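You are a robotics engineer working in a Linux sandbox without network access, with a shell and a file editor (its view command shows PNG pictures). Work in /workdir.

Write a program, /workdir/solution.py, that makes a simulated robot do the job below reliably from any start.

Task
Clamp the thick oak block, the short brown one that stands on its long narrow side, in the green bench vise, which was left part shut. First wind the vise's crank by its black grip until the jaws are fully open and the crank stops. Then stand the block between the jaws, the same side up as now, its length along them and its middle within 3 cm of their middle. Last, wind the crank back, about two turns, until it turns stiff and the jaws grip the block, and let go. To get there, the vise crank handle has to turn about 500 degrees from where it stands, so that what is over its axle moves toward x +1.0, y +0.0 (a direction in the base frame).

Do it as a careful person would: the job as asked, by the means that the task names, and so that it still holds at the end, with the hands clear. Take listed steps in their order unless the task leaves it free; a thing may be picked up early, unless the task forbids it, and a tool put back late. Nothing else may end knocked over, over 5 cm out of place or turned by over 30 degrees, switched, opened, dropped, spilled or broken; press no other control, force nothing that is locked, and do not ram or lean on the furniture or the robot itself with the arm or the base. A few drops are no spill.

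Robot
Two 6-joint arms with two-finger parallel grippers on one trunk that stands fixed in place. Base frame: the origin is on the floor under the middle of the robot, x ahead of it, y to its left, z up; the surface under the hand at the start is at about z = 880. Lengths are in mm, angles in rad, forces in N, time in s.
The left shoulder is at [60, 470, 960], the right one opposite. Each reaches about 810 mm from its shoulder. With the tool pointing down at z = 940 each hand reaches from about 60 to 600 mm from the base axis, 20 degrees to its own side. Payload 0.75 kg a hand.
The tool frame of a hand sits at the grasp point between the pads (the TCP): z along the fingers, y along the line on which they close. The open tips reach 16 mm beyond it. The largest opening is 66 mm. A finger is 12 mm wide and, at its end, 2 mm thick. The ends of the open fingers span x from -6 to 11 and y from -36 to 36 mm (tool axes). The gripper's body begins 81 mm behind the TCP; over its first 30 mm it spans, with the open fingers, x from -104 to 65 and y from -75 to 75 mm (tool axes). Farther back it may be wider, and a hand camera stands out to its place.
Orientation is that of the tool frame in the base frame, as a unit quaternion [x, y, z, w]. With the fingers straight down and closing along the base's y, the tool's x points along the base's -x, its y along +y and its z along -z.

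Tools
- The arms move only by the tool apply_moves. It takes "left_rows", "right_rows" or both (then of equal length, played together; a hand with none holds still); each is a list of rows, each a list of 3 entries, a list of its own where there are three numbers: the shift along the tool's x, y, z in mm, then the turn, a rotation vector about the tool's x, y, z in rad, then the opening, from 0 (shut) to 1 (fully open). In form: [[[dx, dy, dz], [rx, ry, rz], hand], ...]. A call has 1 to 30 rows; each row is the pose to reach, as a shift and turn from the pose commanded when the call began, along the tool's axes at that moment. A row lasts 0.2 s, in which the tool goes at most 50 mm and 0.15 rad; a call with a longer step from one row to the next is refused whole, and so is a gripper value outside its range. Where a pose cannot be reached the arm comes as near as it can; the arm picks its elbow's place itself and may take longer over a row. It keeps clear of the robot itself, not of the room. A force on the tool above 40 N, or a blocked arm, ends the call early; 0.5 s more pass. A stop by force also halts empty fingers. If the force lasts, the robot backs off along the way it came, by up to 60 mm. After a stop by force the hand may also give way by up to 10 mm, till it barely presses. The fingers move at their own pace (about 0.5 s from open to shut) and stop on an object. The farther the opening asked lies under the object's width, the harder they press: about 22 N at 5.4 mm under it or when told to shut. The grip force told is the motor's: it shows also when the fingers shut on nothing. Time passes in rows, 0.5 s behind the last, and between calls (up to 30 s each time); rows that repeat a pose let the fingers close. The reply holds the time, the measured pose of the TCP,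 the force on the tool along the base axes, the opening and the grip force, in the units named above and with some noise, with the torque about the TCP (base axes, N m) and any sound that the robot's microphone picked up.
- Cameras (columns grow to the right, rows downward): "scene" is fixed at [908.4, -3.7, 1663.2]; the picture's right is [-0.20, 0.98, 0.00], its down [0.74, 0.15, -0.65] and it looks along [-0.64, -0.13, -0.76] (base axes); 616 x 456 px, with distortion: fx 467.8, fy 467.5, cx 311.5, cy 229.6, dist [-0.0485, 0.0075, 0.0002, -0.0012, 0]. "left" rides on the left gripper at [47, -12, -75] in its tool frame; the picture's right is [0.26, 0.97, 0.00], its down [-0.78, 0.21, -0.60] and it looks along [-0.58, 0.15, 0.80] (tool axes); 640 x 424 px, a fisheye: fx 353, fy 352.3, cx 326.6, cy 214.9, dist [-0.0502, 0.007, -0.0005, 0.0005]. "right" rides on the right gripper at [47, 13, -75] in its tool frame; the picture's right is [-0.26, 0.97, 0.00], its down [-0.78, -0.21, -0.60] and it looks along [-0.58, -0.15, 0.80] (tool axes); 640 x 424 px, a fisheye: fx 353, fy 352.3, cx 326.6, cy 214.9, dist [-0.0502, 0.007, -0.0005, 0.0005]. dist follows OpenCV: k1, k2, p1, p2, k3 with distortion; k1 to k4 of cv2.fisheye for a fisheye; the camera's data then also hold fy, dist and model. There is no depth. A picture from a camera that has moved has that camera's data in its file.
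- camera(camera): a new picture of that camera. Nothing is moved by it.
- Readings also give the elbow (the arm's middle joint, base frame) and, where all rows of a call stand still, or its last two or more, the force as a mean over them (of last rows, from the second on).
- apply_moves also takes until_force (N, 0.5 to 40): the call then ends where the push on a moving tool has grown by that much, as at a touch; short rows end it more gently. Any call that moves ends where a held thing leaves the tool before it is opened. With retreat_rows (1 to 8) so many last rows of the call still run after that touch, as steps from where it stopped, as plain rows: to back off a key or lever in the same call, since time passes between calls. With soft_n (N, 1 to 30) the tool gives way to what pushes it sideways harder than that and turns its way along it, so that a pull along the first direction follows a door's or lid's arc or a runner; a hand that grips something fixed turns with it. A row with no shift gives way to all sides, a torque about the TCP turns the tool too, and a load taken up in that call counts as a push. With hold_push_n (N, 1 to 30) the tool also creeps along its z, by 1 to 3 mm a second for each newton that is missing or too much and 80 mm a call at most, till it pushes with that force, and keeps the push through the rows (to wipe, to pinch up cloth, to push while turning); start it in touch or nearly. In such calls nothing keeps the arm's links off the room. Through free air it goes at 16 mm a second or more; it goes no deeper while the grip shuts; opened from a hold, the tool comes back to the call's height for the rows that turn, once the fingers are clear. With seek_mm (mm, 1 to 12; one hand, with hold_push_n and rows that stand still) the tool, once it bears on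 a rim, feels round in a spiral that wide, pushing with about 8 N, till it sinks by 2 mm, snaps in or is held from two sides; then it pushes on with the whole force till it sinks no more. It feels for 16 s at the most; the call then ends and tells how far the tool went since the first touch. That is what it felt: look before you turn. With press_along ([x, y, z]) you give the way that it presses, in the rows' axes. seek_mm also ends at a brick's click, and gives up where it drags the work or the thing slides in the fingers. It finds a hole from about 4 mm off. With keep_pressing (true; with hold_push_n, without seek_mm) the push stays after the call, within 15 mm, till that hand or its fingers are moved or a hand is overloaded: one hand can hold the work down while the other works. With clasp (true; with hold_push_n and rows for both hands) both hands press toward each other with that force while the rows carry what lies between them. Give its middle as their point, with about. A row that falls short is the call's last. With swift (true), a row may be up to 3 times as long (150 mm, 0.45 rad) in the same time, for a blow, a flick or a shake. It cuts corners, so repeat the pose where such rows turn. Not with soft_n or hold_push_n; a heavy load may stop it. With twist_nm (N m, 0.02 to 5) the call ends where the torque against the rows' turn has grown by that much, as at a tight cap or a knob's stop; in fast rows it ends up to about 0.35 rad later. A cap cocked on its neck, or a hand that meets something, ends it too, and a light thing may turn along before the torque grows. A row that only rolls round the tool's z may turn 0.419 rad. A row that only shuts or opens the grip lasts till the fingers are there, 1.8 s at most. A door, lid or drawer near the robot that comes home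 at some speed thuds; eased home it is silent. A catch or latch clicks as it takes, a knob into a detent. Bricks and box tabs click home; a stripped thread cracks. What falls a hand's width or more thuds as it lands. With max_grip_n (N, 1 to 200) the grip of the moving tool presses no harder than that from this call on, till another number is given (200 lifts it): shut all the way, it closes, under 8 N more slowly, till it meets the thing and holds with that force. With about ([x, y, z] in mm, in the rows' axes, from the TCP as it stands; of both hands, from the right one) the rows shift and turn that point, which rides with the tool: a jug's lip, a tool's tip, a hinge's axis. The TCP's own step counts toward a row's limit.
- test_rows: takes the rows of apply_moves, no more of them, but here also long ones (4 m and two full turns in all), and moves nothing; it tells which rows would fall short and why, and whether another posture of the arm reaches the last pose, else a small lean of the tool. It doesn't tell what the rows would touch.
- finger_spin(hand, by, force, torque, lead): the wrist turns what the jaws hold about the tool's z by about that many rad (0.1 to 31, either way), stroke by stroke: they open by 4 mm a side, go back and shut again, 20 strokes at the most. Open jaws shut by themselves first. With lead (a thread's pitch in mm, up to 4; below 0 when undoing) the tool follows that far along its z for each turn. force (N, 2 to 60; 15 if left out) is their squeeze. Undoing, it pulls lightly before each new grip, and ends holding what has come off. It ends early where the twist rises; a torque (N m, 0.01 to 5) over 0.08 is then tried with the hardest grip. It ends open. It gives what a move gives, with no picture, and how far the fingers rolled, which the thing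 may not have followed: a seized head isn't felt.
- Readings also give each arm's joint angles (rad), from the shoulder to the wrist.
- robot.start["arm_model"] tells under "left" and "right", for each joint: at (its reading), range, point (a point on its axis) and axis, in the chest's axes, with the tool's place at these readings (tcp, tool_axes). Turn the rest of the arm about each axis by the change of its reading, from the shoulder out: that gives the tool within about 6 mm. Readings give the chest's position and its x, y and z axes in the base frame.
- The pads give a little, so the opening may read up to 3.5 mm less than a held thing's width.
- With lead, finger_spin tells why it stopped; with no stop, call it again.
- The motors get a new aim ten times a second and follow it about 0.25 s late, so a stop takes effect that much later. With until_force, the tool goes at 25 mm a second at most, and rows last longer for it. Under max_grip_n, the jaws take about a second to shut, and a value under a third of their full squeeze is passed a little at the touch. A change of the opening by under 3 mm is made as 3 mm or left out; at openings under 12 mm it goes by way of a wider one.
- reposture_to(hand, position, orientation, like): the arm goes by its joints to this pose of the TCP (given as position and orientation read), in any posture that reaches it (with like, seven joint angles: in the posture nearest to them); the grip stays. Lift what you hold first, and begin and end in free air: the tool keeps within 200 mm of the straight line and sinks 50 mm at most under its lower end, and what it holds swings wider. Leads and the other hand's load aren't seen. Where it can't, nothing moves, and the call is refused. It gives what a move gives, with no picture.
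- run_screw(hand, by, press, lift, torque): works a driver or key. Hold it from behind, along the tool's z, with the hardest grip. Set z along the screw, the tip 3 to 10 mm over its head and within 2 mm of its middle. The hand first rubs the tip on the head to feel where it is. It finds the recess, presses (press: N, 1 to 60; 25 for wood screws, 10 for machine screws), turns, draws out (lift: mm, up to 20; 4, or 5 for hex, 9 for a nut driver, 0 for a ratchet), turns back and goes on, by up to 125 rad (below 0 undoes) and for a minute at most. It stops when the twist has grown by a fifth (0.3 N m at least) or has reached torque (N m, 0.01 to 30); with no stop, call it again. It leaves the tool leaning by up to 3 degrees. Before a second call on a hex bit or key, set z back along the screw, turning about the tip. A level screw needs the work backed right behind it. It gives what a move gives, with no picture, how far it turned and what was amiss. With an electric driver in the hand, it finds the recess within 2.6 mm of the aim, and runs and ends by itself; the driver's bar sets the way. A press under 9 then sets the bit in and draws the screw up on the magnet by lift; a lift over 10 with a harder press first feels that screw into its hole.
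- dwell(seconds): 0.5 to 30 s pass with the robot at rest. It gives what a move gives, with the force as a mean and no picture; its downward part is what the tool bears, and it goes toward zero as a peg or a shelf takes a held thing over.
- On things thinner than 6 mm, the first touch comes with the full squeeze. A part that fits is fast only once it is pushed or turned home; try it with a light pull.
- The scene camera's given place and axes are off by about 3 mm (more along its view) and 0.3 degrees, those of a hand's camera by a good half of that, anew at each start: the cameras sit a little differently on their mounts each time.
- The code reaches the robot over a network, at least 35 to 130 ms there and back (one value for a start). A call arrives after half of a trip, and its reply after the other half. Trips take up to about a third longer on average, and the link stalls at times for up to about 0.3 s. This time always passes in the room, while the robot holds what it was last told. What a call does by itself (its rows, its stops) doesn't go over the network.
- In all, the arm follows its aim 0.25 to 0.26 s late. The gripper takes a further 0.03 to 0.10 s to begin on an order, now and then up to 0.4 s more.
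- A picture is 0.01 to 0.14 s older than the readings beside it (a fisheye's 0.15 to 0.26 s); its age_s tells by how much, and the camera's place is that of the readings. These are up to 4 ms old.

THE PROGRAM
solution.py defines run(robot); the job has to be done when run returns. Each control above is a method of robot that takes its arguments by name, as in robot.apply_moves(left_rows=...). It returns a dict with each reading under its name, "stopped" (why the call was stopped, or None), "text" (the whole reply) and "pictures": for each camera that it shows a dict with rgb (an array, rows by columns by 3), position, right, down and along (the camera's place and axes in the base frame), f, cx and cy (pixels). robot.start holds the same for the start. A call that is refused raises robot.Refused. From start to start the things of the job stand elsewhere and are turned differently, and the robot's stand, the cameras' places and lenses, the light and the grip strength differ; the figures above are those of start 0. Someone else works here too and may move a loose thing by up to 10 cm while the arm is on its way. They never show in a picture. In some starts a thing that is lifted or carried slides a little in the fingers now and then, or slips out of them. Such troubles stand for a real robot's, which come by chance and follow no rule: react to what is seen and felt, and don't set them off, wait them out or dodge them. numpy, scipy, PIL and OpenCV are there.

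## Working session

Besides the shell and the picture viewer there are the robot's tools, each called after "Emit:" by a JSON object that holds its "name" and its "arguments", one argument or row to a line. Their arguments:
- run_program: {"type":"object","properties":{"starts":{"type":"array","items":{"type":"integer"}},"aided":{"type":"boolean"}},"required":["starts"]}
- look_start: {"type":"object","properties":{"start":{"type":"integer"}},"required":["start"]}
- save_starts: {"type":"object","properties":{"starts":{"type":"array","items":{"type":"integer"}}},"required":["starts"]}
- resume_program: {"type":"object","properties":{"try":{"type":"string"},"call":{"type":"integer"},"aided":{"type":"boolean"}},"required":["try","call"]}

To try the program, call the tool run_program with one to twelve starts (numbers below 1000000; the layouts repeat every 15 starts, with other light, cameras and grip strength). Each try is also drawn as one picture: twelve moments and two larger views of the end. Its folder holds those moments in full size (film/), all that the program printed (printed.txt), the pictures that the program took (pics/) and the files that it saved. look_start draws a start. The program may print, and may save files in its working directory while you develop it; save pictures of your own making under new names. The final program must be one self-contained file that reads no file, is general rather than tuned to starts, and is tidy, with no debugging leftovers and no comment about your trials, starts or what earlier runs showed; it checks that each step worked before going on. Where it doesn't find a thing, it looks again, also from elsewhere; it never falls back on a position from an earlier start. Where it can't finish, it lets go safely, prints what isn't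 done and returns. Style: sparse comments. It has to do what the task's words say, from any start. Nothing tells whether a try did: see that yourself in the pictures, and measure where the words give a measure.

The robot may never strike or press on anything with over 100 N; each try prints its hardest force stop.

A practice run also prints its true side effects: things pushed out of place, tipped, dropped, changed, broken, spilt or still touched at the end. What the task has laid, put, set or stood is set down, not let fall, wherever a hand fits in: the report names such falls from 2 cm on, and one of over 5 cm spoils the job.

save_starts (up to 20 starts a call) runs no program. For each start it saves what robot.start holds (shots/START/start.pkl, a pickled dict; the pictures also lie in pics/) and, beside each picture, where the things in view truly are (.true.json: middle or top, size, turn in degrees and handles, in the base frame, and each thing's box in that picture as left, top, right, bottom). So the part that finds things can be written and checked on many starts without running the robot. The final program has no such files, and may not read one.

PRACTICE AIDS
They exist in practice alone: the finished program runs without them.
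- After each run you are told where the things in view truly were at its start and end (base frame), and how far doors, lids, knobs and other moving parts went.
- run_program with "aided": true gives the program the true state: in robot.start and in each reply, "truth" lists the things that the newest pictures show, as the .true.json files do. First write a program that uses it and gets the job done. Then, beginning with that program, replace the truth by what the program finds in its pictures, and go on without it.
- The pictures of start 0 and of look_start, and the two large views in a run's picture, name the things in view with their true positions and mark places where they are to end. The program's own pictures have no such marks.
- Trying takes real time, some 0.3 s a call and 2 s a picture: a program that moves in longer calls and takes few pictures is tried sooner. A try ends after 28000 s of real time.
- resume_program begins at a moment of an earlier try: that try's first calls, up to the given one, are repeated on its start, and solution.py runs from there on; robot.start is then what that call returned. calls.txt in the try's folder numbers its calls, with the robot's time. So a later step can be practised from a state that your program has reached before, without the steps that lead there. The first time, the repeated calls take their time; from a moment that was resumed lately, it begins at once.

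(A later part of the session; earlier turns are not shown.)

```bash
cd /workdir/dev; cat p0_*.py p1_*.py p2_*.py
```

```text
"""Open the bench vise by its crank, stand the oak block between the jaws and clamp it."""
from collections import namedtuple
from itertools import chain, groupby, islice, product

import cv2
import numpy as np
from scipy.spatial.transform import Rotation

BENCH = 880.0
EYE = np.eye(3)
UP = EYE[2]
rad = np.radians


def rot(v):
    return cv2.Rodrigues(np.asarray(v, float))[0]


def rotvec(m):
    return Rotation.from_matrix(m).as_rotvec()


def norm(v):
    return np.linalg.norm(v, axis=-1)


def unit(v):
    return v / np.maximum(norm(v), 1e-9)[..., None]


def grid(xs, ys, z=0.0):
    return np.array([(x, y, z) for x in xs for y in ys], float)


class Pose:
    def __init__(self, p, R=EYE):
        self.p, self.R = np.array(p, float), np.array(R, float)

    def __call__(self, x):
        return np.asarray(x, float) @ self.R.T + self.p

    def __mul__(self, other):
        return Pose(self(other.p), self.R @ other.R)

    def inv(self):
        return Pose(-self.p @ self.R, self.R.T)

    def shifted(self, d):
        return Pose(self.p + d, self.R)

    def gap(self, other):
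        return norm(self.p - other.p), norm(rotvec(self.R.T @ other.R))

    @property
    def yaw(self):
        return np.arctan2(self.R[1, 0] - self.R[0, 1], self.R[0, 0] + self.R[1, 1])


def upright(x, y, z, yaw):
    return Pose([x, y, z], rot(UP * yaw))


# ---------------------------------------------------------------- shapes

OTHER, GREEN, BLACK, OAK = range(4)
Box = namedtuple("Box", "lo hi r kind link", defaults=(0,))
Rod = namedtuple("Rod", "a b r kind link", defaults=(0,))

# Vise frame: on the bench under the middle of the open jaws, x toward the crank, z up.
# The crank's angle counts from the open stop, where the grip stands over the axle.
LEAD = 6.0 / (2 * np.pi)
AXLE_Z, CRANK_R, GRIP_X = 60.0, 80.0, 185.0
SLIDE_Z, JAW_Z = 80.0, 135.0
BLOCK = np.array([140.0, 38.0, 85.0])


def slab(x0, x1, half, z0, z1, r=0, kind=OTHER, link=0):
    return Box(np.array([x0, -half, z0], float), np.array([x1, half, z1], float), r, kind, link)


def crank_point(angle, x=GRIP_X, r=CRANK_R):
    return np.array([x - LEAD * angle, r * np.sin(angle), AXLE_Z + r * np.cos(angle)])


def vise_shape(angle):
    """Base, body, anvil, fixed jaw, slide, moving jaw, spindle, crank bar and grip."""
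    dx = -LEAD * angle
    return [
        slab(-161, 10, 75.5, 0, 13, 3, GREEN), slab(-153, -27, 40, 13, 84, 5, GREEN),
        slab(-149.5, -81, 34.7, 85, 98.5),
        slab(-70, -29.5, 60, 86, 134.5, 6, GREEN), slab(-29.7, -25.3, 59.7, 104.5, 134),
        slab(-27, 35, 20, 41, 79),
        slab(25.3 + dx, 29.7 + dx, 59.7, 104.5, 134, 0, OTHER, 1), slab(29 + dx, 65 + dx, 60, 86, 134.5, 6, GREEN, 1),
        slab(35 + dx, 87.5 + dx, 28, 30, 89, 8, GREEN, 1),
        Rod(crank_point(angle, 85.5, 0), crank_point(angle, 168.8, 0), 13, OTHER, 1),
        Rod(crank_point(angle, 158.2, -60), crank_point(angle, 158.2, 88), 5, OTHER, 2),
        Rod(crank_point(angle, 159), crank_point(angle, 204), 10, BLACK, 2),
    ]


def block_shape(_=0.0):
    return [Box(-BLOCK / 2, BLOCK / 2, 0, OAK)]


def cast(parts, eye, rays):
    """Distance at which each ray enters each part (inf where it misses)."""
    out = np.full((len(parts), len(rays)), np.inf)
    rays = np.where(np.abs(rays) < 1e-9, 1e-9, rays)
    for i, part in enumerate(parts):
        if isinstance(part, Box):
            t0, t1 = (part.lo + 0.2 * part.r - eye) / rays, (part.hi - 0.2 * part.r - eye) / rays
            near, far = np.minimum(t0, t1).max(1), np.maximum(t0, t1).min(1)
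        else:
            axis, o = unit(part.b - part.a), eye - part.a
            along = rays @ axis + 1e-12
            d, e = rays - np.outer(along, axis), o - (o @ axis) * axis
            a, b = (d * d).sum(1) + 1e-12, d @ e
            disc = b * b - a * (e @ e - part.r ** 2)
            root = np.sqrt(np.maximum(disc, 0))
            t0, t1 = -(o @ axis) / along, (norm(part.b - part.a) - o @ axis) / along
            near = np.maximum((-b - root) / a, np.minimum(t0, t1))
            far = np.where(disc > 0, np.minimum((-b + root) / a, np.maximum(t0, t1)), -np.inf)
        hit = (near < far) & (far > 0)
        out[i, hit] = near[hit]
    return out


def contours(part, eye, pitch):
    """Yields points, tangents and outward normals of a part's edges, and whether they bound it."""
    def run(a, b):
        n = int(np.clip(norm(unit(b - eye) - unit(a - eye)) / pitch, 1, 40))
        return a + np.outer((np.arange(n) + 0.5) / n, b - a), np.tile(unit(b - a), (n, 1))

    if isinstance(part, Rod):
        P, T = run(part.a, part.b)
        axis, side = T[0], unit(np.cross(T[0], part.a - eye))
        if norm(np.cross(axis, part.a - eye)) > 1.5 * part.r:
            for s in (side, -side):
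                yield P + part.r * s, T, np.tile(s, (len(P), 1)), True
        for centre, face in ((part.a, -axis), (part.b, axis)):
            n = int(np.clip(6.3 * part.r / (pitch * norm(centre - eye)), 6, 48))
            w = np.arange(n)[:, None] * 2 * np.pi / n
            N = np.cos(w) * side + np.sin(w) * np.cross(axis, side)
            P = centre + part.r * N
            away = (((eye - P) * N).sum(1) < 0) == ((eye - centre) @ face > 0)
            yield P[away], np.cross(axis, N)[away], unit(N + face)[away], True
        return
    lo, hi = part.lo + part.r, part.hi - part.r
    for k in range(3):
        i, j = (k + 1) % 3, (k + 2) % 3
        for si, sj in ((-1, -1), (-1, 1), (1, -1), (1, 1)):
            a = lo.copy()
            a[i], a[j] = (hi if si > 0 else lo)[i], (hi if sj > 0 else lo)[j]
            faces = int((eye - a)[i] * si > part.r) + int((eye - a)[j] * sj > part.r)
            if faces == 1 or (faces == 2 and part.r == 0):
                P, T = run(a, a + EYE[k] * (hi - lo)[k])
                n = unit(np.cross(EYE[k], a - eye))
                n *= np.sign(n[i] * si + n[j] * sj) or 1
                yield P + part.r * n, T, np.tile(n, (len(P), 1)), faces == 1


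Outline = namedtuple("Outline", "P T N kind link part piece")


def outline(parts, pose, view, blockers=(), spacing=5.0):
    """The edge points of a shape that a camera sees, in the shape's frame."""
    eye = pose.inv()(view.pose.p)
    found = [(P, T, N, np.full(len(P), i), np.full(len(P), bounds))
             for i, part in enumerate(parts) for P, T, N, bounds in contours(part, eye, spacing / view.f[0])]
    P, T, N, own, bounds = map(np.concatenate, zip(*found))
    piece = np.repeat(np.arange(len(found)), [len(item[0]) for item in found])
    reach, index = norm(P - eye), np.arange(len(P))
    rays = unit(P + N * np.maximum(0.6, 1.5 * reach / view.f[0])[:, None] - eye)
    hits, direct = cast(parts, eye, rays), cast(parts, eye, unit(P - N * 0.6 - eye))
    hits[own, index] = direct[own, index] = np.inf
    keep = (direct.min(0) > reach - 1) & (hits.min(0) > reach - 6)
    for shape, place in blockers:
        keep &= cast(shape, place.inv()(view.pose.p), rays @ (place.R.T @ pose.R).T).min(0) > reach
    kinds = np.array([part.kind for part in parts])
    behind = np.where(np.isfinite(hits.min(0)), kinds[hits.argmin(0)], -1)
    keep &= ~((behind == GREEN) & (kinds[own] == GREEN))
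    flip = bounds & (behind == GREEN) & (kinds[own] == OTHER)
    kind = np.where(flip, GREEN, np.where(bounds, kinds[own], OTHER))
    N = np.where(flip[:, None], -N, N)
    link = np.array([part.link for part in parts])[own]
    return Outline(*(a[keep] for a in (P, T, N, kind, link, own, piece)))


def cover(edge, evidence):
    """Evidence summed so that every edge counts alike and no strong one stands in for a missing one."""
    member = edge.piece[:, None] == np.unique(edge.piece)
    member = member[:, member.sum(0) > 1]
    return (np.minimum(evidence @ (member / member.sum(0)), 0.5) - 0.2).sum(-1)


# ---------------------------------------------------------------- pictures

# Where the open fingers stand in the left hand's picture, as angles from its axis.
FINGERS = ([(-.295, -.3), (-.295, -.2), (-.6, .52), (-.65, .62), (-1, .62), (-1, -.23), (-.76, -.21)],
           [(.32, -.15), (.77, .15), (1, .15), (1, .62), (.35, .62), (.27, -.065)])
BINS = 16


def ramp(x, lo, hi):
    return np.clip((x - lo) / (hi - lo), 0, 1)


def sample(image, xy):
    flat = xy.reshape(len(xy), -1, 2).astype(np.float32)
    return cv2.remap(image, flat, None, cv2.INTER_LINEAR).reshape(xy.shape[:-1] + image.shape[2:])


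class View:
    def __init__(self, picture, camera):
        self.camera, self.rgb = camera, picture["rgb"]
        axes = np.array([picture["right"], picture["down"], picture["along"]], float).T
        self.pose = Pose(picture["position"], Rotation.from_matrix(axes).as_matrix())
        self.f = np.array([picture["f"], picture.get("fy", picture["f"])])
        self.c = np.array([picture["cx"], picture["cy"]])
        self.dist = np.pad(np.array(picture.get("dist", []), float), (0, 5))
        self.fisheye = picture.get("model") == "fisheye"

        image = cv2.GaussianBlur(self.rgb.astype(np.float32), (0, 0), 0.9)
        self.tone = 20 * np.sqrt(image + 12)
        r, g, b = np.moveaxis(np.log(cv2.GaussianBlur(image, (0, 0), 0.8) + 8), 2, 0)
        green = ramp(g - r, 0.04, 0.16) * ramp(g - b, -0.25, -0.12) * ramp(g - b, 0.45, 0.3)
        black = ramp(image.mean(2), 160, 70)
        wood = ramp(r - g, 0.03, 0.12) * ramp(r - b, 0.12, 0.3) * ramp(r, 3.3, 3.8)
        self.colour = np.dstack([np.ones_like(r), green, black, wood]).astype(np.float32)

        free = np.ones(r.shape, np.uint8)
        if camera != "scene":
            mirror = np.array([1 if camera == "left" else -1, 1])
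            for finger in FINGERS:
                cv2.fillPoly(free, [(np.array(finger) * mirror * self.f + self.c).astype(np.int32)], 0)
            rows, cols = np.indices(r.shape)
            free[np.hypot((cols - self.c[0]) / self.f[0], (rows - self.c[1]) / self.f[1]) > 1.02] = 0
        self.free = cv2.erode(free, np.ones((7, 7)), borderValue=0).astype(np.float32)
        self.maps = {}

    def project(self, X):
        x, y, z = np.moveaxis(self.pose.inv()(X), -1, 0)
        k = self.dist
        if self.fisheye:
            r = np.hypot(x, y) + 1e-9
            t = np.arctan2(r, z)
            s = t * (1 + t * t * (k[0] + t * t * (k[1] + t * t * k[2]))) / r
            return np.stack([x * s, y * s], -1) * self.f + self.c
        z = np.maximum(z, 1.0)
        a, b = x / z, y / z
        q = np.minimum(a * a + b * b, 2.0)
        s = 1 + q * (k[0] + q * (k[1] + q * k[4]))
        return np.stack([a * s + 2 * k[2] * a * b + k[3] * (q + 2 * a * a),
                         b * s + k[2] * (q + 2 * b * b) + 2 * k[3] * a * b], -1) * self.f + self.c

    def lookup(self, image, xy, *lead):
        col = np.clip(xy[..., 0] + 0.5, 0, image.shape[-1] - 1).astype(int)
        row = np.clip(xy[..., 1] + 0.5, 0, image.shape[-2] - 1).astype(int)
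        return image[(*lead, row, col)]

    def normals(self, edge, pose):
        xy = self.project(pose(edge.P))
        t = unit(self.project(pose(edge.P + 0.2 * edge.T)) - xy)
        n = np.stack([-t[:, 1], t[:, 0]], -1)
        out = self.project(pose(edge.P + 0.2 * edge.N)) - xy
        return xy, n * np.where((n * out).sum(1) < 0, -1, 1)[:, None]

    @staticmethod
    def evidence(across, along, inside, outside, kind):
        """How much a colour step looks like the edge of a thing of this kind."""
        step = across / (across + 5.0) * across ** 2 / (across ** 2 + 2 * along ** 2 + 1e-3)
        trust = np.choose(kind, [0.55, 1.0, 1.0, 1.0])
        return step * trust * inside * (1 - np.choose(kind, [0.0, 1.0, 0.4, 0.0]) * outside)

    def edge_maps(self, slack):
        """Edge evidence by kind and direction, spread by slack pixels."""
        if slack not in self.maps:
            gx, gy = (cv2.Sobel(self.tone, -1, *d) / 8 for d in ((1, 0), (0, 1)))
            xx, xy, yy = (cv2.blur((a * b).sum(2), (2, 2)) for a, b in ((gx, gx), (gx, gy), (gy, gy)))
            maps = np.zeros((4, BINS) + xx.shape, np.float32)
            disc = cv2.getStructuringElement(cv2.MORPH_ELLIPSE, (slack + 1, slack + 1))
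            for k in range(BINS):
                c, s = float(np.cos(k * 2 * np.pi / BINS)), float(np.sin(k * 2 * np.pi / BINS))
                across = np.maximum(c * c * xx + 2 * c * s * xy + s * s * yy, 0)
                across, along = np.sqrt(across), np.sqrt(np.maximum(xx + yy - across, 0))
                inside, outside = (np.roll(self.colour, (round(d * s), round(d * c)), (0, 1)) for d in (3, -3))
                for kind in range(4):
                    e = self.evidence(across, along, inside[..., kind], outside[..., kind], kind)
                    e = cv2.GaussianBlur(cv2.dilate(e.astype(np.float32), disc), (0, 0), slack / 2)
                    maps[kind, k] = np.where(self.free, e, 0.18)
            self.maps[slack] = maps
        return self.maps[slack]

    def rough(self, edge, pose, points, slack):
        """Evidence at each point of many placings (rows of points) of one outline."""
        n = self.normals(edge, pose)[1]
        bins = np.round(np.arctan2(n[:, 1], n[:, 0]) * BINS / (2 * np.pi)).astype(int) % BINS
        return self.lookup(self.edge_maps(slack), self.project(points), edge.kind, bins)

    def profiles(self, xy, n, kind, span):
        """Edge peaks along each normal: their offsets and their evidence."""
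        s = np.arange(-span - 3, span + 4.0)
        line = xy[:, None] + s[:, None] * n[:, None]
        t = np.stack([-n[:, 1], n[:, 0]], -1)[:, None] * 1.5
        left, mid, right = (sample(self.tone, line + d * t) for d in (-1, 0, 1))
        mean = (left + mid + right) / 3
        g = norm(mean[:, 2:] - mean[:, :-2]) / 2
        before, across, after = g[:, 1:-3], g[:, 2:-2], g[:, 3:-1]
        along = norm(right - left)[:, 3:-3] / 3
        colour = sample(self.colour, line)[np.arange(len(xy)), :, kind]
        e = self.evidence(across, along, colour[:, :-6], colour[:, 6:], kind[:, None])
        e *= (across >= before) & (across > after) & (sample(self.free, line)[:, 3:-3] > 0.9)
        fine = 0.5 * (before - after) / np.minimum(before - 2 * across + after, -1e-6)
        return s[3:-3] + np.clip(fine, -0.5, 0.5), e


# ---------------------------------------------------------------- fitting shapes to pictures

Fit = namedtuple("Fit", "pose angle score match cover count spread")


def freedoms(pose, shift=(0, 0, 0), tilt=(0, 0, 0), about=None, crank=0.0):
    """Standard deviations (mm, degrees; the pose's axes) as columns of turn, shift and crank angle."""
    lever = np.zeros(3) if about is None else pose.p - about
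    cols = [np.r_[0, 0, 0, axis * s, 0] for axis, s in zip(pose.R.T, shift) if s]
    cols += [np.r_[axis, np.cross(axis, lever), 0] * rad(s) for axis, s in zip(pose.R.T, tilt) if s]
    cols += [np.r_[np.zeros(6), rad(crank)]] if crank else []
    return np.array(cols).T


def varied(pose, angle, step):
    return Pose(pose.p + step[3:6], rot(step[:3]) @ pose.R), angle + step[6]


def crank_rates(edge):
    swing = np.cross([-1.0, 0, 0], edge.P - UP * AXLE_Z) * (edge.link == 2)[:, None]
    return swing - np.outer(edge.link > 0, EYE[0]) * LEAD


def refine(view, shape, pose0, angle0, S, x, blockers=(), widths=(7, 4, 2.5, 1.5, 1.0)):
    """Draws a shape's outline onto the picture's edges, holding it to its prior (pose0, angle0, S)."""
    x, info = x.copy(), np.eye(len(x))
    for width in widths:
        pose, angle = varied(pose0, angle0, S @ x)
        edge = outline(shape(angle), pose, view, blockers)
        xy, n = view.normals(edge, pose)
        seen = view.lookup(view.free, xy) > 0
        if seen.sum() < 12:
            return Fit(pose, angle, -1.0, 0.0, 0.0, 0, S)
        edge, xy, n = Outline(*(a[seen] for a in edge)), xy[seen], n[seen]
        offsets, e = view.profiles(xy, n, edge.kind, int(3 * width + 2))
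        X = pose(edge.P)
        G = np.stack([((view.project(X + 0.1 * d) - xy) * n).sum(1) * 10 for d in EYE], 1)
        J = np.column_stack([np.cross(X - pose.p, G), G, (crank_rates(edge) @ pose.R.T * G).sum(1)]) @ S
        dx = np.zeros_like(x)
        for _ in range(5):
            w = e ** 2 * np.exp(-0.5 * ((offsets - (J @ dx)[:, None]) / width) ** 2)
            total = w.sum(1)
            aim = (w * offsets).sum(1) / (total + 1e-9)
            weight = total / (total + 0.08) * 0.3 / width ** 2
            info = np.eye(len(x)) + J.T @ (J * weight[:, None])
            dx = np.linalg.solve(info, J.T @ (weight * aim) - x)
        x += dx
    match = (e * np.exp(-0.5 * ((offsets - (J @ dx)[:, None]) / 1.3) ** 2)).max(1)
    spread = S @ np.linalg.cholesky(np.linalg.inv(info))
    score = (match - 0.12).sum() - 0.5 * x @ x
    return Fit(*varied(pose0, angle0, S @ x), score, match.mean(), cover(edge, match), len(match), spread)


def search(view, shape, pose, angle, S, blockers=(), draws=4000, keep=5):
    """Best fit of a shape near a guess: random placings are scored, the best ones refined."""
    edge = outline(shape(angle), pose, view, blockers, spacing=9.0)
    if len(edge.P) < 6:
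        return Fit(pose, angle, -1.0, 0.0, 0.0, 0, S)
    rng = np.random.default_rng(0)
    rates = crank_rates(edge)

    def scores(xs, slack):
        steps = xs @ S.T
        local = edge.P + steps[:, 6, None, None] * rates
        turns = Rotation.from_rotvec(steps[:, :3]).as_matrix() @ pose.R
        points = local @ turns.transpose(0, 2, 1) + (pose.p + steps[:, 3:6])[:, None]
        return (view.rough(edge, pose, points, slack) - 0.18).sum(1) - 0.25 * (xs * xs).sum(1)

    slack = 4 if view.camera == "scene" else 8
    xs = rng.normal(size=(draws, S.shape[1]))
    xs = xs[np.argsort(-scores(xs, slack))[:24]]
    for scale in (0.35, 0.2, 0.12):
        tries = xs[:, None] + scale * rng.normal(size=(len(xs), 50, len(xs[0]))) * (np.arange(50) > 0)[:, None]
        got = scores(tries.reshape(-1, len(xs[0])), slack).reshape(len(xs), 50)
        xs, best = tries[np.arange(len(xs)), got.argmax(1)], got.max(1)
    starts, marks = [np.zeros(S.shape[1])], []
    for x in xs[np.argsort(-best)]:
        mark = view.project(varied(pose, angle, S @ x)[0](edge.P))
        if len(marks) < keep and all(norm(mark - m).mean() > slack for m in marks):
            marks.append(mark)
            starts.append(x)
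    return max((refine(view, shape, pose, angle, S, x, blockers) for x in starts), key=lambda fit: fit.score)


def support(view, parts, pose, blockers=(), part=None):
    """Mean edge evidence along a placed shape's outline, or along that of one part."""
    edge = outline(parts, pose, view, blockers)
    xy, n = view.normals(edge, pose)
    use = (view.lookup(view.free, xy) > 0) & (part is None or edge.part == part % len(parts))
    if use.sum() < 5:
        return 0.0
    offsets, e = view.profiles(xy[use], n[use], edge.kind[use], 5)
    return (e * np.exp(-0.5 * (offsets / 2.0) ** 2)).max(1).mean()
```

```bash
cd /workdir/dev; cat p3_*.py p4_*.py
```

```text
BLOCK_POINTS = np.vstack([grid(np.linspace(-70, 70, 8), (-19, 19), z) for z in (-42.5, -14, 14, 42.5)])


def best_places(view, shape, angle, centre, offsets, yaws):
    """For each yaw, the best of the given offsets of an upright shape."""
    places = []
    for yaw in yaws:
        pose = upright(*centre(yaw), yaw)
        edge = outline(shape(angle), pose, view, spacing=7.0)
        edge = Outline(*(a[edge.link < 2] for a in edge))
        got = view.rough(edge, pose, pose(edge.P) + offsets[:, None], 4 if view.camera == "scene" else 8)
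        got = cover(edge, got) if shape is block_shape else (got - 0.18).sum(1)
        places.append((got.max(), pose.shifted(offsets[got.argmax()])))
    return places


def spaced(places, count, apart, turn=0.3):
    kept = []
    for _, pose in sorted(places, key=lambda place: -place[0]):
        if all(pose.gap(other)[0] > apart or pose.gap(other)[1] > turn for other in kept):
            kept.append(pose)
            if len(kept) == count:
                break
    return kept


def loose(view, pose, shift, yaw, crank=0.0):
    """Freedoms of an upright thing on the bench, with the camera's own error added."""
    own = freedoms(pose, (shift, shift, 0), (0, 0, yaw), crank=crank)
    error = (2.5, 0.3) if view.camera == "scene" else (6.0, 3.0)
    return merged(own, freedoms(pose, [error[0]] * 3, [error[1]] * 3, view.pose.p))


def merged(*sets):
    axes, sizes, _ = np.linalg.svd(np.hstack(sets), full_matrices=False)
    return (axes * sizes)[:, sizes > 1e-7]


def find_vise(view, angle, blockers):
    """The vise anywhere in a picture."""
    spots = grid(range(100, 1000, 20), range(-900, 900, 20), BENCH + 60)
    body = spots[:, None] + grid(range(-60, 61, 20), range(-60, 61, 20))
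    green = view.lookup(view.colour[..., GREEN] * view.free, view.project(body)).mean(1)
    offsets = grid(range(-54, 55, 6), range(-54, 55, 6))
    places = []
    for spot in spaced([(g, Pose(p)) for g, p in zip(green, spots) if g > 0.12], 3, 130):
        def centre(yaw):
            return spot.p + [55 * np.cos(yaw), 55 * np.sin(yaw), -60]
        places += best_places(view, vise_shape, angle, centre, offsets, rad(np.arange(0, 360, 9)))
    fits = [search(view, vise_shape, pose, angle, loose(view, pose, 8, 5), blockers, 500, 2)
            for pose in spaced(places, 5, 25)]
    return max(fits, key=lambda fit: fit.score, default=None)


def woodiness(view, pose, blockers):
    """The share of the block's visible part that has the colour of wood."""
    points = pose(0.8 * BLOCK_POINTS)
    xy, rays = view.project(points), unit(points - view.pose.p)
    seen = view.lookup(view.free, xy) > 0
    for shape, at in blockers:
        seen &= cast(shape, at.inv()(view.pose.p), rays @ at.R).min(0) > norm(points - view.pose.p)
    return np.mean(view.lookup(view.colour[..., OAK], xy[seen]) > 0.5) if seen.any() else 0.0


def find_block(view, vise, blockers):
    """Fits of the block standing anywhere on the bench."""
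    tiles = grid(range(200, 950, 90), range(-810, 811, 90), BENCH + BLOCK[2] / 2)
    offsets = grid(range(-45, 45, 5), range(-45, 45, 5))
    wood = view.lookup(view.colour[..., OAK] * view.free, view.project(tiles[:, None] + offsets)).mean(1)
    places = []
    for tile in tiles[(wood > 0.1) & (vise.inv()(tiles)[:, 0] < 140) & (norm(tiles - vise.p) < 700)]:
        places += best_places(view, block_shape, 0.0, lambda _: tile, offsets, rad(np.arange(0, 180, 10)))
    fits = [search(view, block_shape, pose, 0.0, loose(view, pose, 6, 5), blockers, 300, 1)
            for pose in spaced(places, 30, 20)]
    return [fit for fit in fits if fit.count > 20 and woodiness(view, fit.pose, blockers) > 0.65]


# ---------------------------------------------------------------- arms

class Unfinished(Exception):
    pass


ORIGIN = Pose([0, 0, 0])
WRIST = np.array([0, 0, -200.0])
TRUNK = [slab(-245, 180, 605, 700, 835), Rod(np.array([-205.0, 0, 835]), np.array([-205.0, 0, 1600]), 40, OTHER)], ORIGIN
HAND_BODY = [slab(-104, -25, 30, -135, -81), slab(-30, 30, 75, -135, -65), slab(25, 68, 35, -95, -62),
             slab(-24, 24, 50, -65, -25), slab(-12, 14, 34, -25, 16)]
HAND_POINTS = np.vstack([grid((-6, 11), (-36, 36), 16), grid((-25, 22), (-55, 55), -40), grid((-60,), (-30, 30), -135)]
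                        + [grid((-28, 28), (-75, 0, 75), z) for z in (-65, -100)]
                        + [grid((65,), (-35, 0, 35), z) for z in (-62, -95)]
                        + [grid((-104,), (-30, 0, 30), z) for z in (-85, -120)]
                        + [grid((-35, 35), (-35, 35), z) for z in (-160, -215)])
SHOULDER, ELBOW = np.eye(6)[1:3]


def distance(points, things):
    """Least distance of the points from a list of (shape, pose)."""
    least = np.inf
    for shape, pose in things:
        local = pose.inv()(points)
        for part in shape:
            if isinstance(part, Box):
                over = np.maximum(part.lo - local, local - part.hi)
                d = norm(np.maximum(over, 0)) + np.minimum(over.max(1), 0)
            else:
                span = part.b - part.a
                share = np.clip((local - part.a) @ span / (span @ span), 0, 1)
                d = norm(local - part.a - np.outer(share, span)) - part.r
            least = min(least, d.min())
    return least


def swing(a, b, axis):
    return np.arctan2(cross(a, b) @ axis, a @ b - (a @ axis) * (b @ axis))


def cross(a, b):
    return np.array([a[1] * b[2] - a[2] * b[1], a[2] * b[0] - a[0] * b[2], a[0] * b[1] - a[1] * b[0]])


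def wrap(angle):
    return (angle + np.pi) % (2 * np.pi) - np.pi


def leaning(tilt):
    """Tool axes with the fingers down and leaning toward +x."""
    return rot([0, np.pi - rad(tilt), 0])


def line(start, goal, step):
    turn = rotvec(start.R.T @ goal.R)
    n = max(1, int(np.ceil(max(norm(goal.p - start.p) / step, norm(turn) / 0.13))))
    return [Pose(start.p + (goal.p - start.p) * i / n, start.R @ rot(turn * i / n)) for i in range(1, n + 1)]


def joined(stops, step):
    return [pose for a, b in zip(stops, stops[1:]) for pose in line(a, b, step)]


def legs(stops, step=0.025):
    """Postures evenly spaced between the given ones."""
    return [q for a, b in zip(stops, stops[1:]) for q in np.linspace(a, b, int(np.abs(b - a).max() / step) + 2)[1:]]


class Arm:
    JOINTS = [0, 1, 3, 4, 5, 6]

    def __init__(self, robot, side):
        self.robot, self.side = robot, side
        model = robot.start["arm_model"][side]
        chest = Pose(robot.start["chest position"], np.array(robot.start["chest axes"]).T)
        self.limits = np.array(model["range"])[self.JOINTS]
        self.points = chest(np.array(model["point"])[self.JOINTS])
        self.axes = unit(np.array(model["axis"])[self.JOINTS] @ chest.R.T)
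        self.tool = chest * Pose(model["tcp"], Rotation.from_matrix(np.array(model["tool_axes"]).T).as_matrix())
        self.tool, self.points, self.axes = self.chain(-np.array(model["at"])[self.JOINTS])
        self.shoulder = self.points[1]
        self.read(robot.start)
        self.aim, self.opening = self.pose, 1.0
        self.mount = self.pose.inv() * View(robot.start["pictures"][side], side).pose

    def chain(self, q):
        frame, points, axes = ORIGIN, [], []
        for point, axis, angle in zip(self.points, self.axes, q):
            points.append(frame(point))
            axes.append(frame.R @ axis)
            turn = rot(axis * angle)
            frame = frame * Pose(point - turn @ point, turn)
        return frame * self.tool, np.array(points), np.array(axes)

    def at(self, q):
        return self.chain(q)[0]

    def solve(self, pose, bend=1):
        """Joint angles for a pose, elbow up and the wrist bent to the given side; stretched if out of reach."""
        a, (_, shoulder, elbow, _, wrist, _) = self.axes, self.points
        turn = pose.R @ self.tool.R.T
        target = pose.p + turn @ (wrist - self.tool.p) - shoulder
        upper, lower = elbow - shoulder, wrist - elbow
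        cosine = (target @ target - upper @ upper - lower @ lower) / (2 * norm(upper) * norm(lower))
        q0 = swing(cross(a[1], UP), target, a[0])
        q2 = np.arccos(np.clip(cosine, -1, 1)) - swing(upper, lower, a[2])
        q1 = swing(upper + rot(a[2] * q2) @ lower, rot(-a[0] * q0) @ target, a[1])
        rest = (rot(a[0] * q0) @ rot(a[1] * q1) @ rot(a[2] * q2)).T @ turn
        q4 = bend * np.arccos(np.clip(a[3] @ rest @ a[5] * np.sign(a[3] @ a[5]), -1, 1))
        q3 = swing(rot(a[4] * q4) @ a[5], rest @ a[5], a[3])
        q5 = swing(a[4], (rot(a[3] * q3) @ rot(a[4] * q4)).T @ rest @ a[4], a[5])
        return np.array([q0, q1, q2, q3, q4, q5])

    def near(self, pose):
        """Joint angles for a pose in the arm's present kind of posture."""
        return self.q + wrap(self.solve(pose, 1 if self.q[4] > 0 else -1) - self.q)

    def drawn_in(self, pose, elbow):
        """The pose, shifted toward the shoulder until the elbow is bent this much."""
        inward = unit((self.shoulder - pose(WRIST)) * [1, 1, 0])
        options = (pose.shifted(d * inward) for d in range(0, 150, 2))
        return next((option for option in options if self.solve(option)[2] >= elbow), pose)

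    def ease(self, q):
        """Margin (rad) of a posture from joint limits, a straight elbow and a straight wrist."""
        return min((q - self.limits[:, 0]).min(), (self.limits[:, 1] - q).min(), 0.6 * (q[2] - 0.22), abs(q[4]) - 0.2)

    def ease_along(self, poses, bend=1):
        postures = [self.solve(pose, bend) for pose in poses]
        least = min(map(self.ease, postures))
        return least if least < 0 or np.abs(np.diff(postures, axis=0)).max(initial=0) < 0.7 else -1.0

    def room(self, q, things):
        """Distance of the hand and forearm from the things and from the robot itself."""
        pose, points, _ = self.chain(q)
        forearm = points[2] + np.outer([0, 0.25, 0.5, 0.75], points[4] - points[2])
        hand = pose(HAND_POINTS)
        return min(distance(np.vstack([hand, forearm - 35 * UP, forearm + 35 * UP]), [TRUNK, *things]),
                   distance(hand, [(self.links(pose, points)[:2], ORIGIN)]))

    def links(self, pose, points):
        ends = [self.shoulder - 130 * UP, self.shoulder, points[2], points[4], pose([0, 0, -120])]
        return [Rod(a, b, r, OTHER) for a, b, r in zip(ends, ends[1:], (55, 45, 40, 40))]

    def solids(self, q=None):
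        pose, points, _ = self.chain(self.q if q is None else q)
        return [(self.links(pose, points), ORIGIN), (HAND_BODY, pose)]

    def read(self, reply):
        name = self.side + "_"
        self.pose = Pose(reply[name + "position"], Rotation.from_quat(reply[name + "orientation"]).as_matrix())
        self.q = np.array(reply[name + "joint angles"])[self.JOINTS]
        self.force = np.array(reply[name + "ft_force"])
        self.width = reply[name + "width"]

    def play(self, poses, opening=None):
        """Runs through the poses, one a row. False if a stop cut that short."""
        if opening is not None:
            self.opening = opening
        for i in range(0, len(poses), 30):
            part, back = poses[i:i + 30], self.aim.inv()
            rows = [[(back * pose).p.tolist(), rotvec((back * pose).R).tolist(), self.opening] for pose in part]
            reply = self.robot.apply_moves(**{self.side + "_rows": rows})
            self.read(reply)
            self.aim = self.pose if reply["stopped"] else part[-1]
            DBG_REPLY(self, reply)  # DBG
            if reply["stopped"]:
                return False
        return True

    def through(self, goals, step=30.0, opening=None):
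        return self.play(joined([self.aim, *goals], step) + goals[-1:], opening)

    def follow(self, postures, step=45.0):
        poses, marks = [self.at(q) for q in postures], [self.aim]
        for pose, after in zip(poses, poses[1:]):
            if marks[-1].gap(after)[0] > 0.9 * step or marks[-1].gap(after)[1] > 0.125:
                marks.append(pose)
        return self.through(marks[1:] + poses[-1:], step)

    def fingers(self, opening):
        return any(self.play([self.aim] * 4, opening) for _ in range(3))

    def reach(self, goal, within=2.0, step=20.0, straight=True, stops=0):
        """Brings the reading to the goal. The command leads by what each soft, sticking joint needs."""
        end, before, extra = self.near(goal), None, np.zeros(6)
        for _ in range(7 + stops):
            off, turn = self.pose.gap(goal)
            if off < within and turn < 0.01 * within:
                break
            now = self.near(self.pose)
            if before is not None:
                stuck = (np.abs(now - before) < 0.3 * np.abs(end - before)) & ((end - now) * (end - before) > 0)
                extra = np.clip(2 * extra + end - now, -0.008, 0.008) * stuck
            path = [self.near(pose) for pose in line(self.pose, goal, 10.0)] if straight else legs([now, end], 0.01)
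            path = np.array(path) + self.near(self.aim) - now + extra
            path[:, 2] = np.maximum(path[:, 2], 0.28)
            lead, before = self.at(path[-1]).p - goal.p, now
            if norm(lead) > 70 or lead[2] < -25:
                break
            if not self.follow(path, step):
                stops, before = stops - 1, None
                if stops < 0:
                    return False
        if self.pose.gap(goal)[0] > within: LOG("  reach off", self.side, self.pose.p - goal.p, "lead", self.aim.p - self.pose.p)  # DBG
        return self.pose.gap(goal)[0] < within + 4

    def fold(self, elbow):
        """Bends a stretched elbow and lifts the hand a little.

        Drawing straight in would add the friction of shoulder and elbow up to a stop by force,
        so the hand rises by the shoulder alone and comes down by the elbow alone.
        """
        start, by = self.near(self.aim), max(elbow - self.q[2], 0)
        top = start - (by / 2 + 0.09) * SHOULDER
        path = legs([start, top - 0.035 * (SHOULDER + ELBOW), top, top + by * ELBOW], 0.01)
        wrists = [self.at(q)(WRIST) - self.at(start)(WRIST) for q in path]
        return self.follow([self.near(self.aim.shifted(shift)) for shift in wrists], 15.0)

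    def route(self, end, things):
        """Postures from here to the given one that keep clear of the things; None if none are found."""
        def clear(path):
            return all(self.room(q, things) > min(40.0, ends[0] + 60 * norm(q - start), ends[1] + 60 * norm(q - end))
                       for q in path[::3])

        def lifted(q, height):
            return [self.solve(self.drawn_in(self.at(q).shifted(height * UP), 0.5), np.sign(q[4]))] if height else []

        start, rng = self.q, np.random.default_rng(0)
        ends = self.room(start, things) - 8, self.room(end, things) - 8
        options = [[]] + [lifted(start, a) + lifted(end, b)
                          for h in (60, 120, 200) for a, b in ((h, 0), (0, h), (h, h))]
        middle = (start + end) / 2 + [0, -0.3, -0.2, 0, 0, 0]
        options += [[middle + rng.normal(size=6) * (0.1 + i / 250)] for i in range(150)]
        options += [lifted(start, 100) + stops + lifted(end, 100) for stops in options[10::2]]
        for stops in options:
            if all(self.ease(q) > 0 for q in stops) and clear(legs([start, *stops, end])):
                return legs([start, *stops, end])
        return None

    def reposture(self, q):
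        pose = self.at(q)
        try:
            reply = self.robot.reposture_to(hand=self.side, position=pose.p.tolist(), like=np.insert(q, 2, 0).tolist(),
                                            orientation=Rotation.from_matrix(pose.R).as_quat().tolist())
        except self.robot.Refused:
            LOG("reposture refused", q, self.q)  # DBG
            return False
        self.read(reply)
        self.aim = self.pose if reply["stopped"] else pose
        LOG("reposture", q, self.q, reply["stopped"])  # DBG
        return not reply["stopped"]

    def travel(self, end, things):
        """Goes to a posture through free air, by the joints where the wrist is straight. True on arrival."""
        for _ in range(4):
            path = None if end is None or self.ease(end) < 0 else self.route(end, things)
            if path is None:
                LOG(self.side, "NO ROUTE", self.q, end)  # DBG
                return False
            parts = [(straight, list(part)) for straight, part in groupby(path, key=lambda q: abs(q[4]) < 0.2)]
            went = all(self.reposture(part[-1]) if straight else self.follow(part) for straight, part in parts)
            if went and np.abs(self.q - end).max() < 0.3:
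                return True
            LOG(self.side, "NOT THERE", self.q, end)  # DBG
            if went:
                return self.reposture(end)
            if self.q[2] > 1.3:
                break
        return False
```

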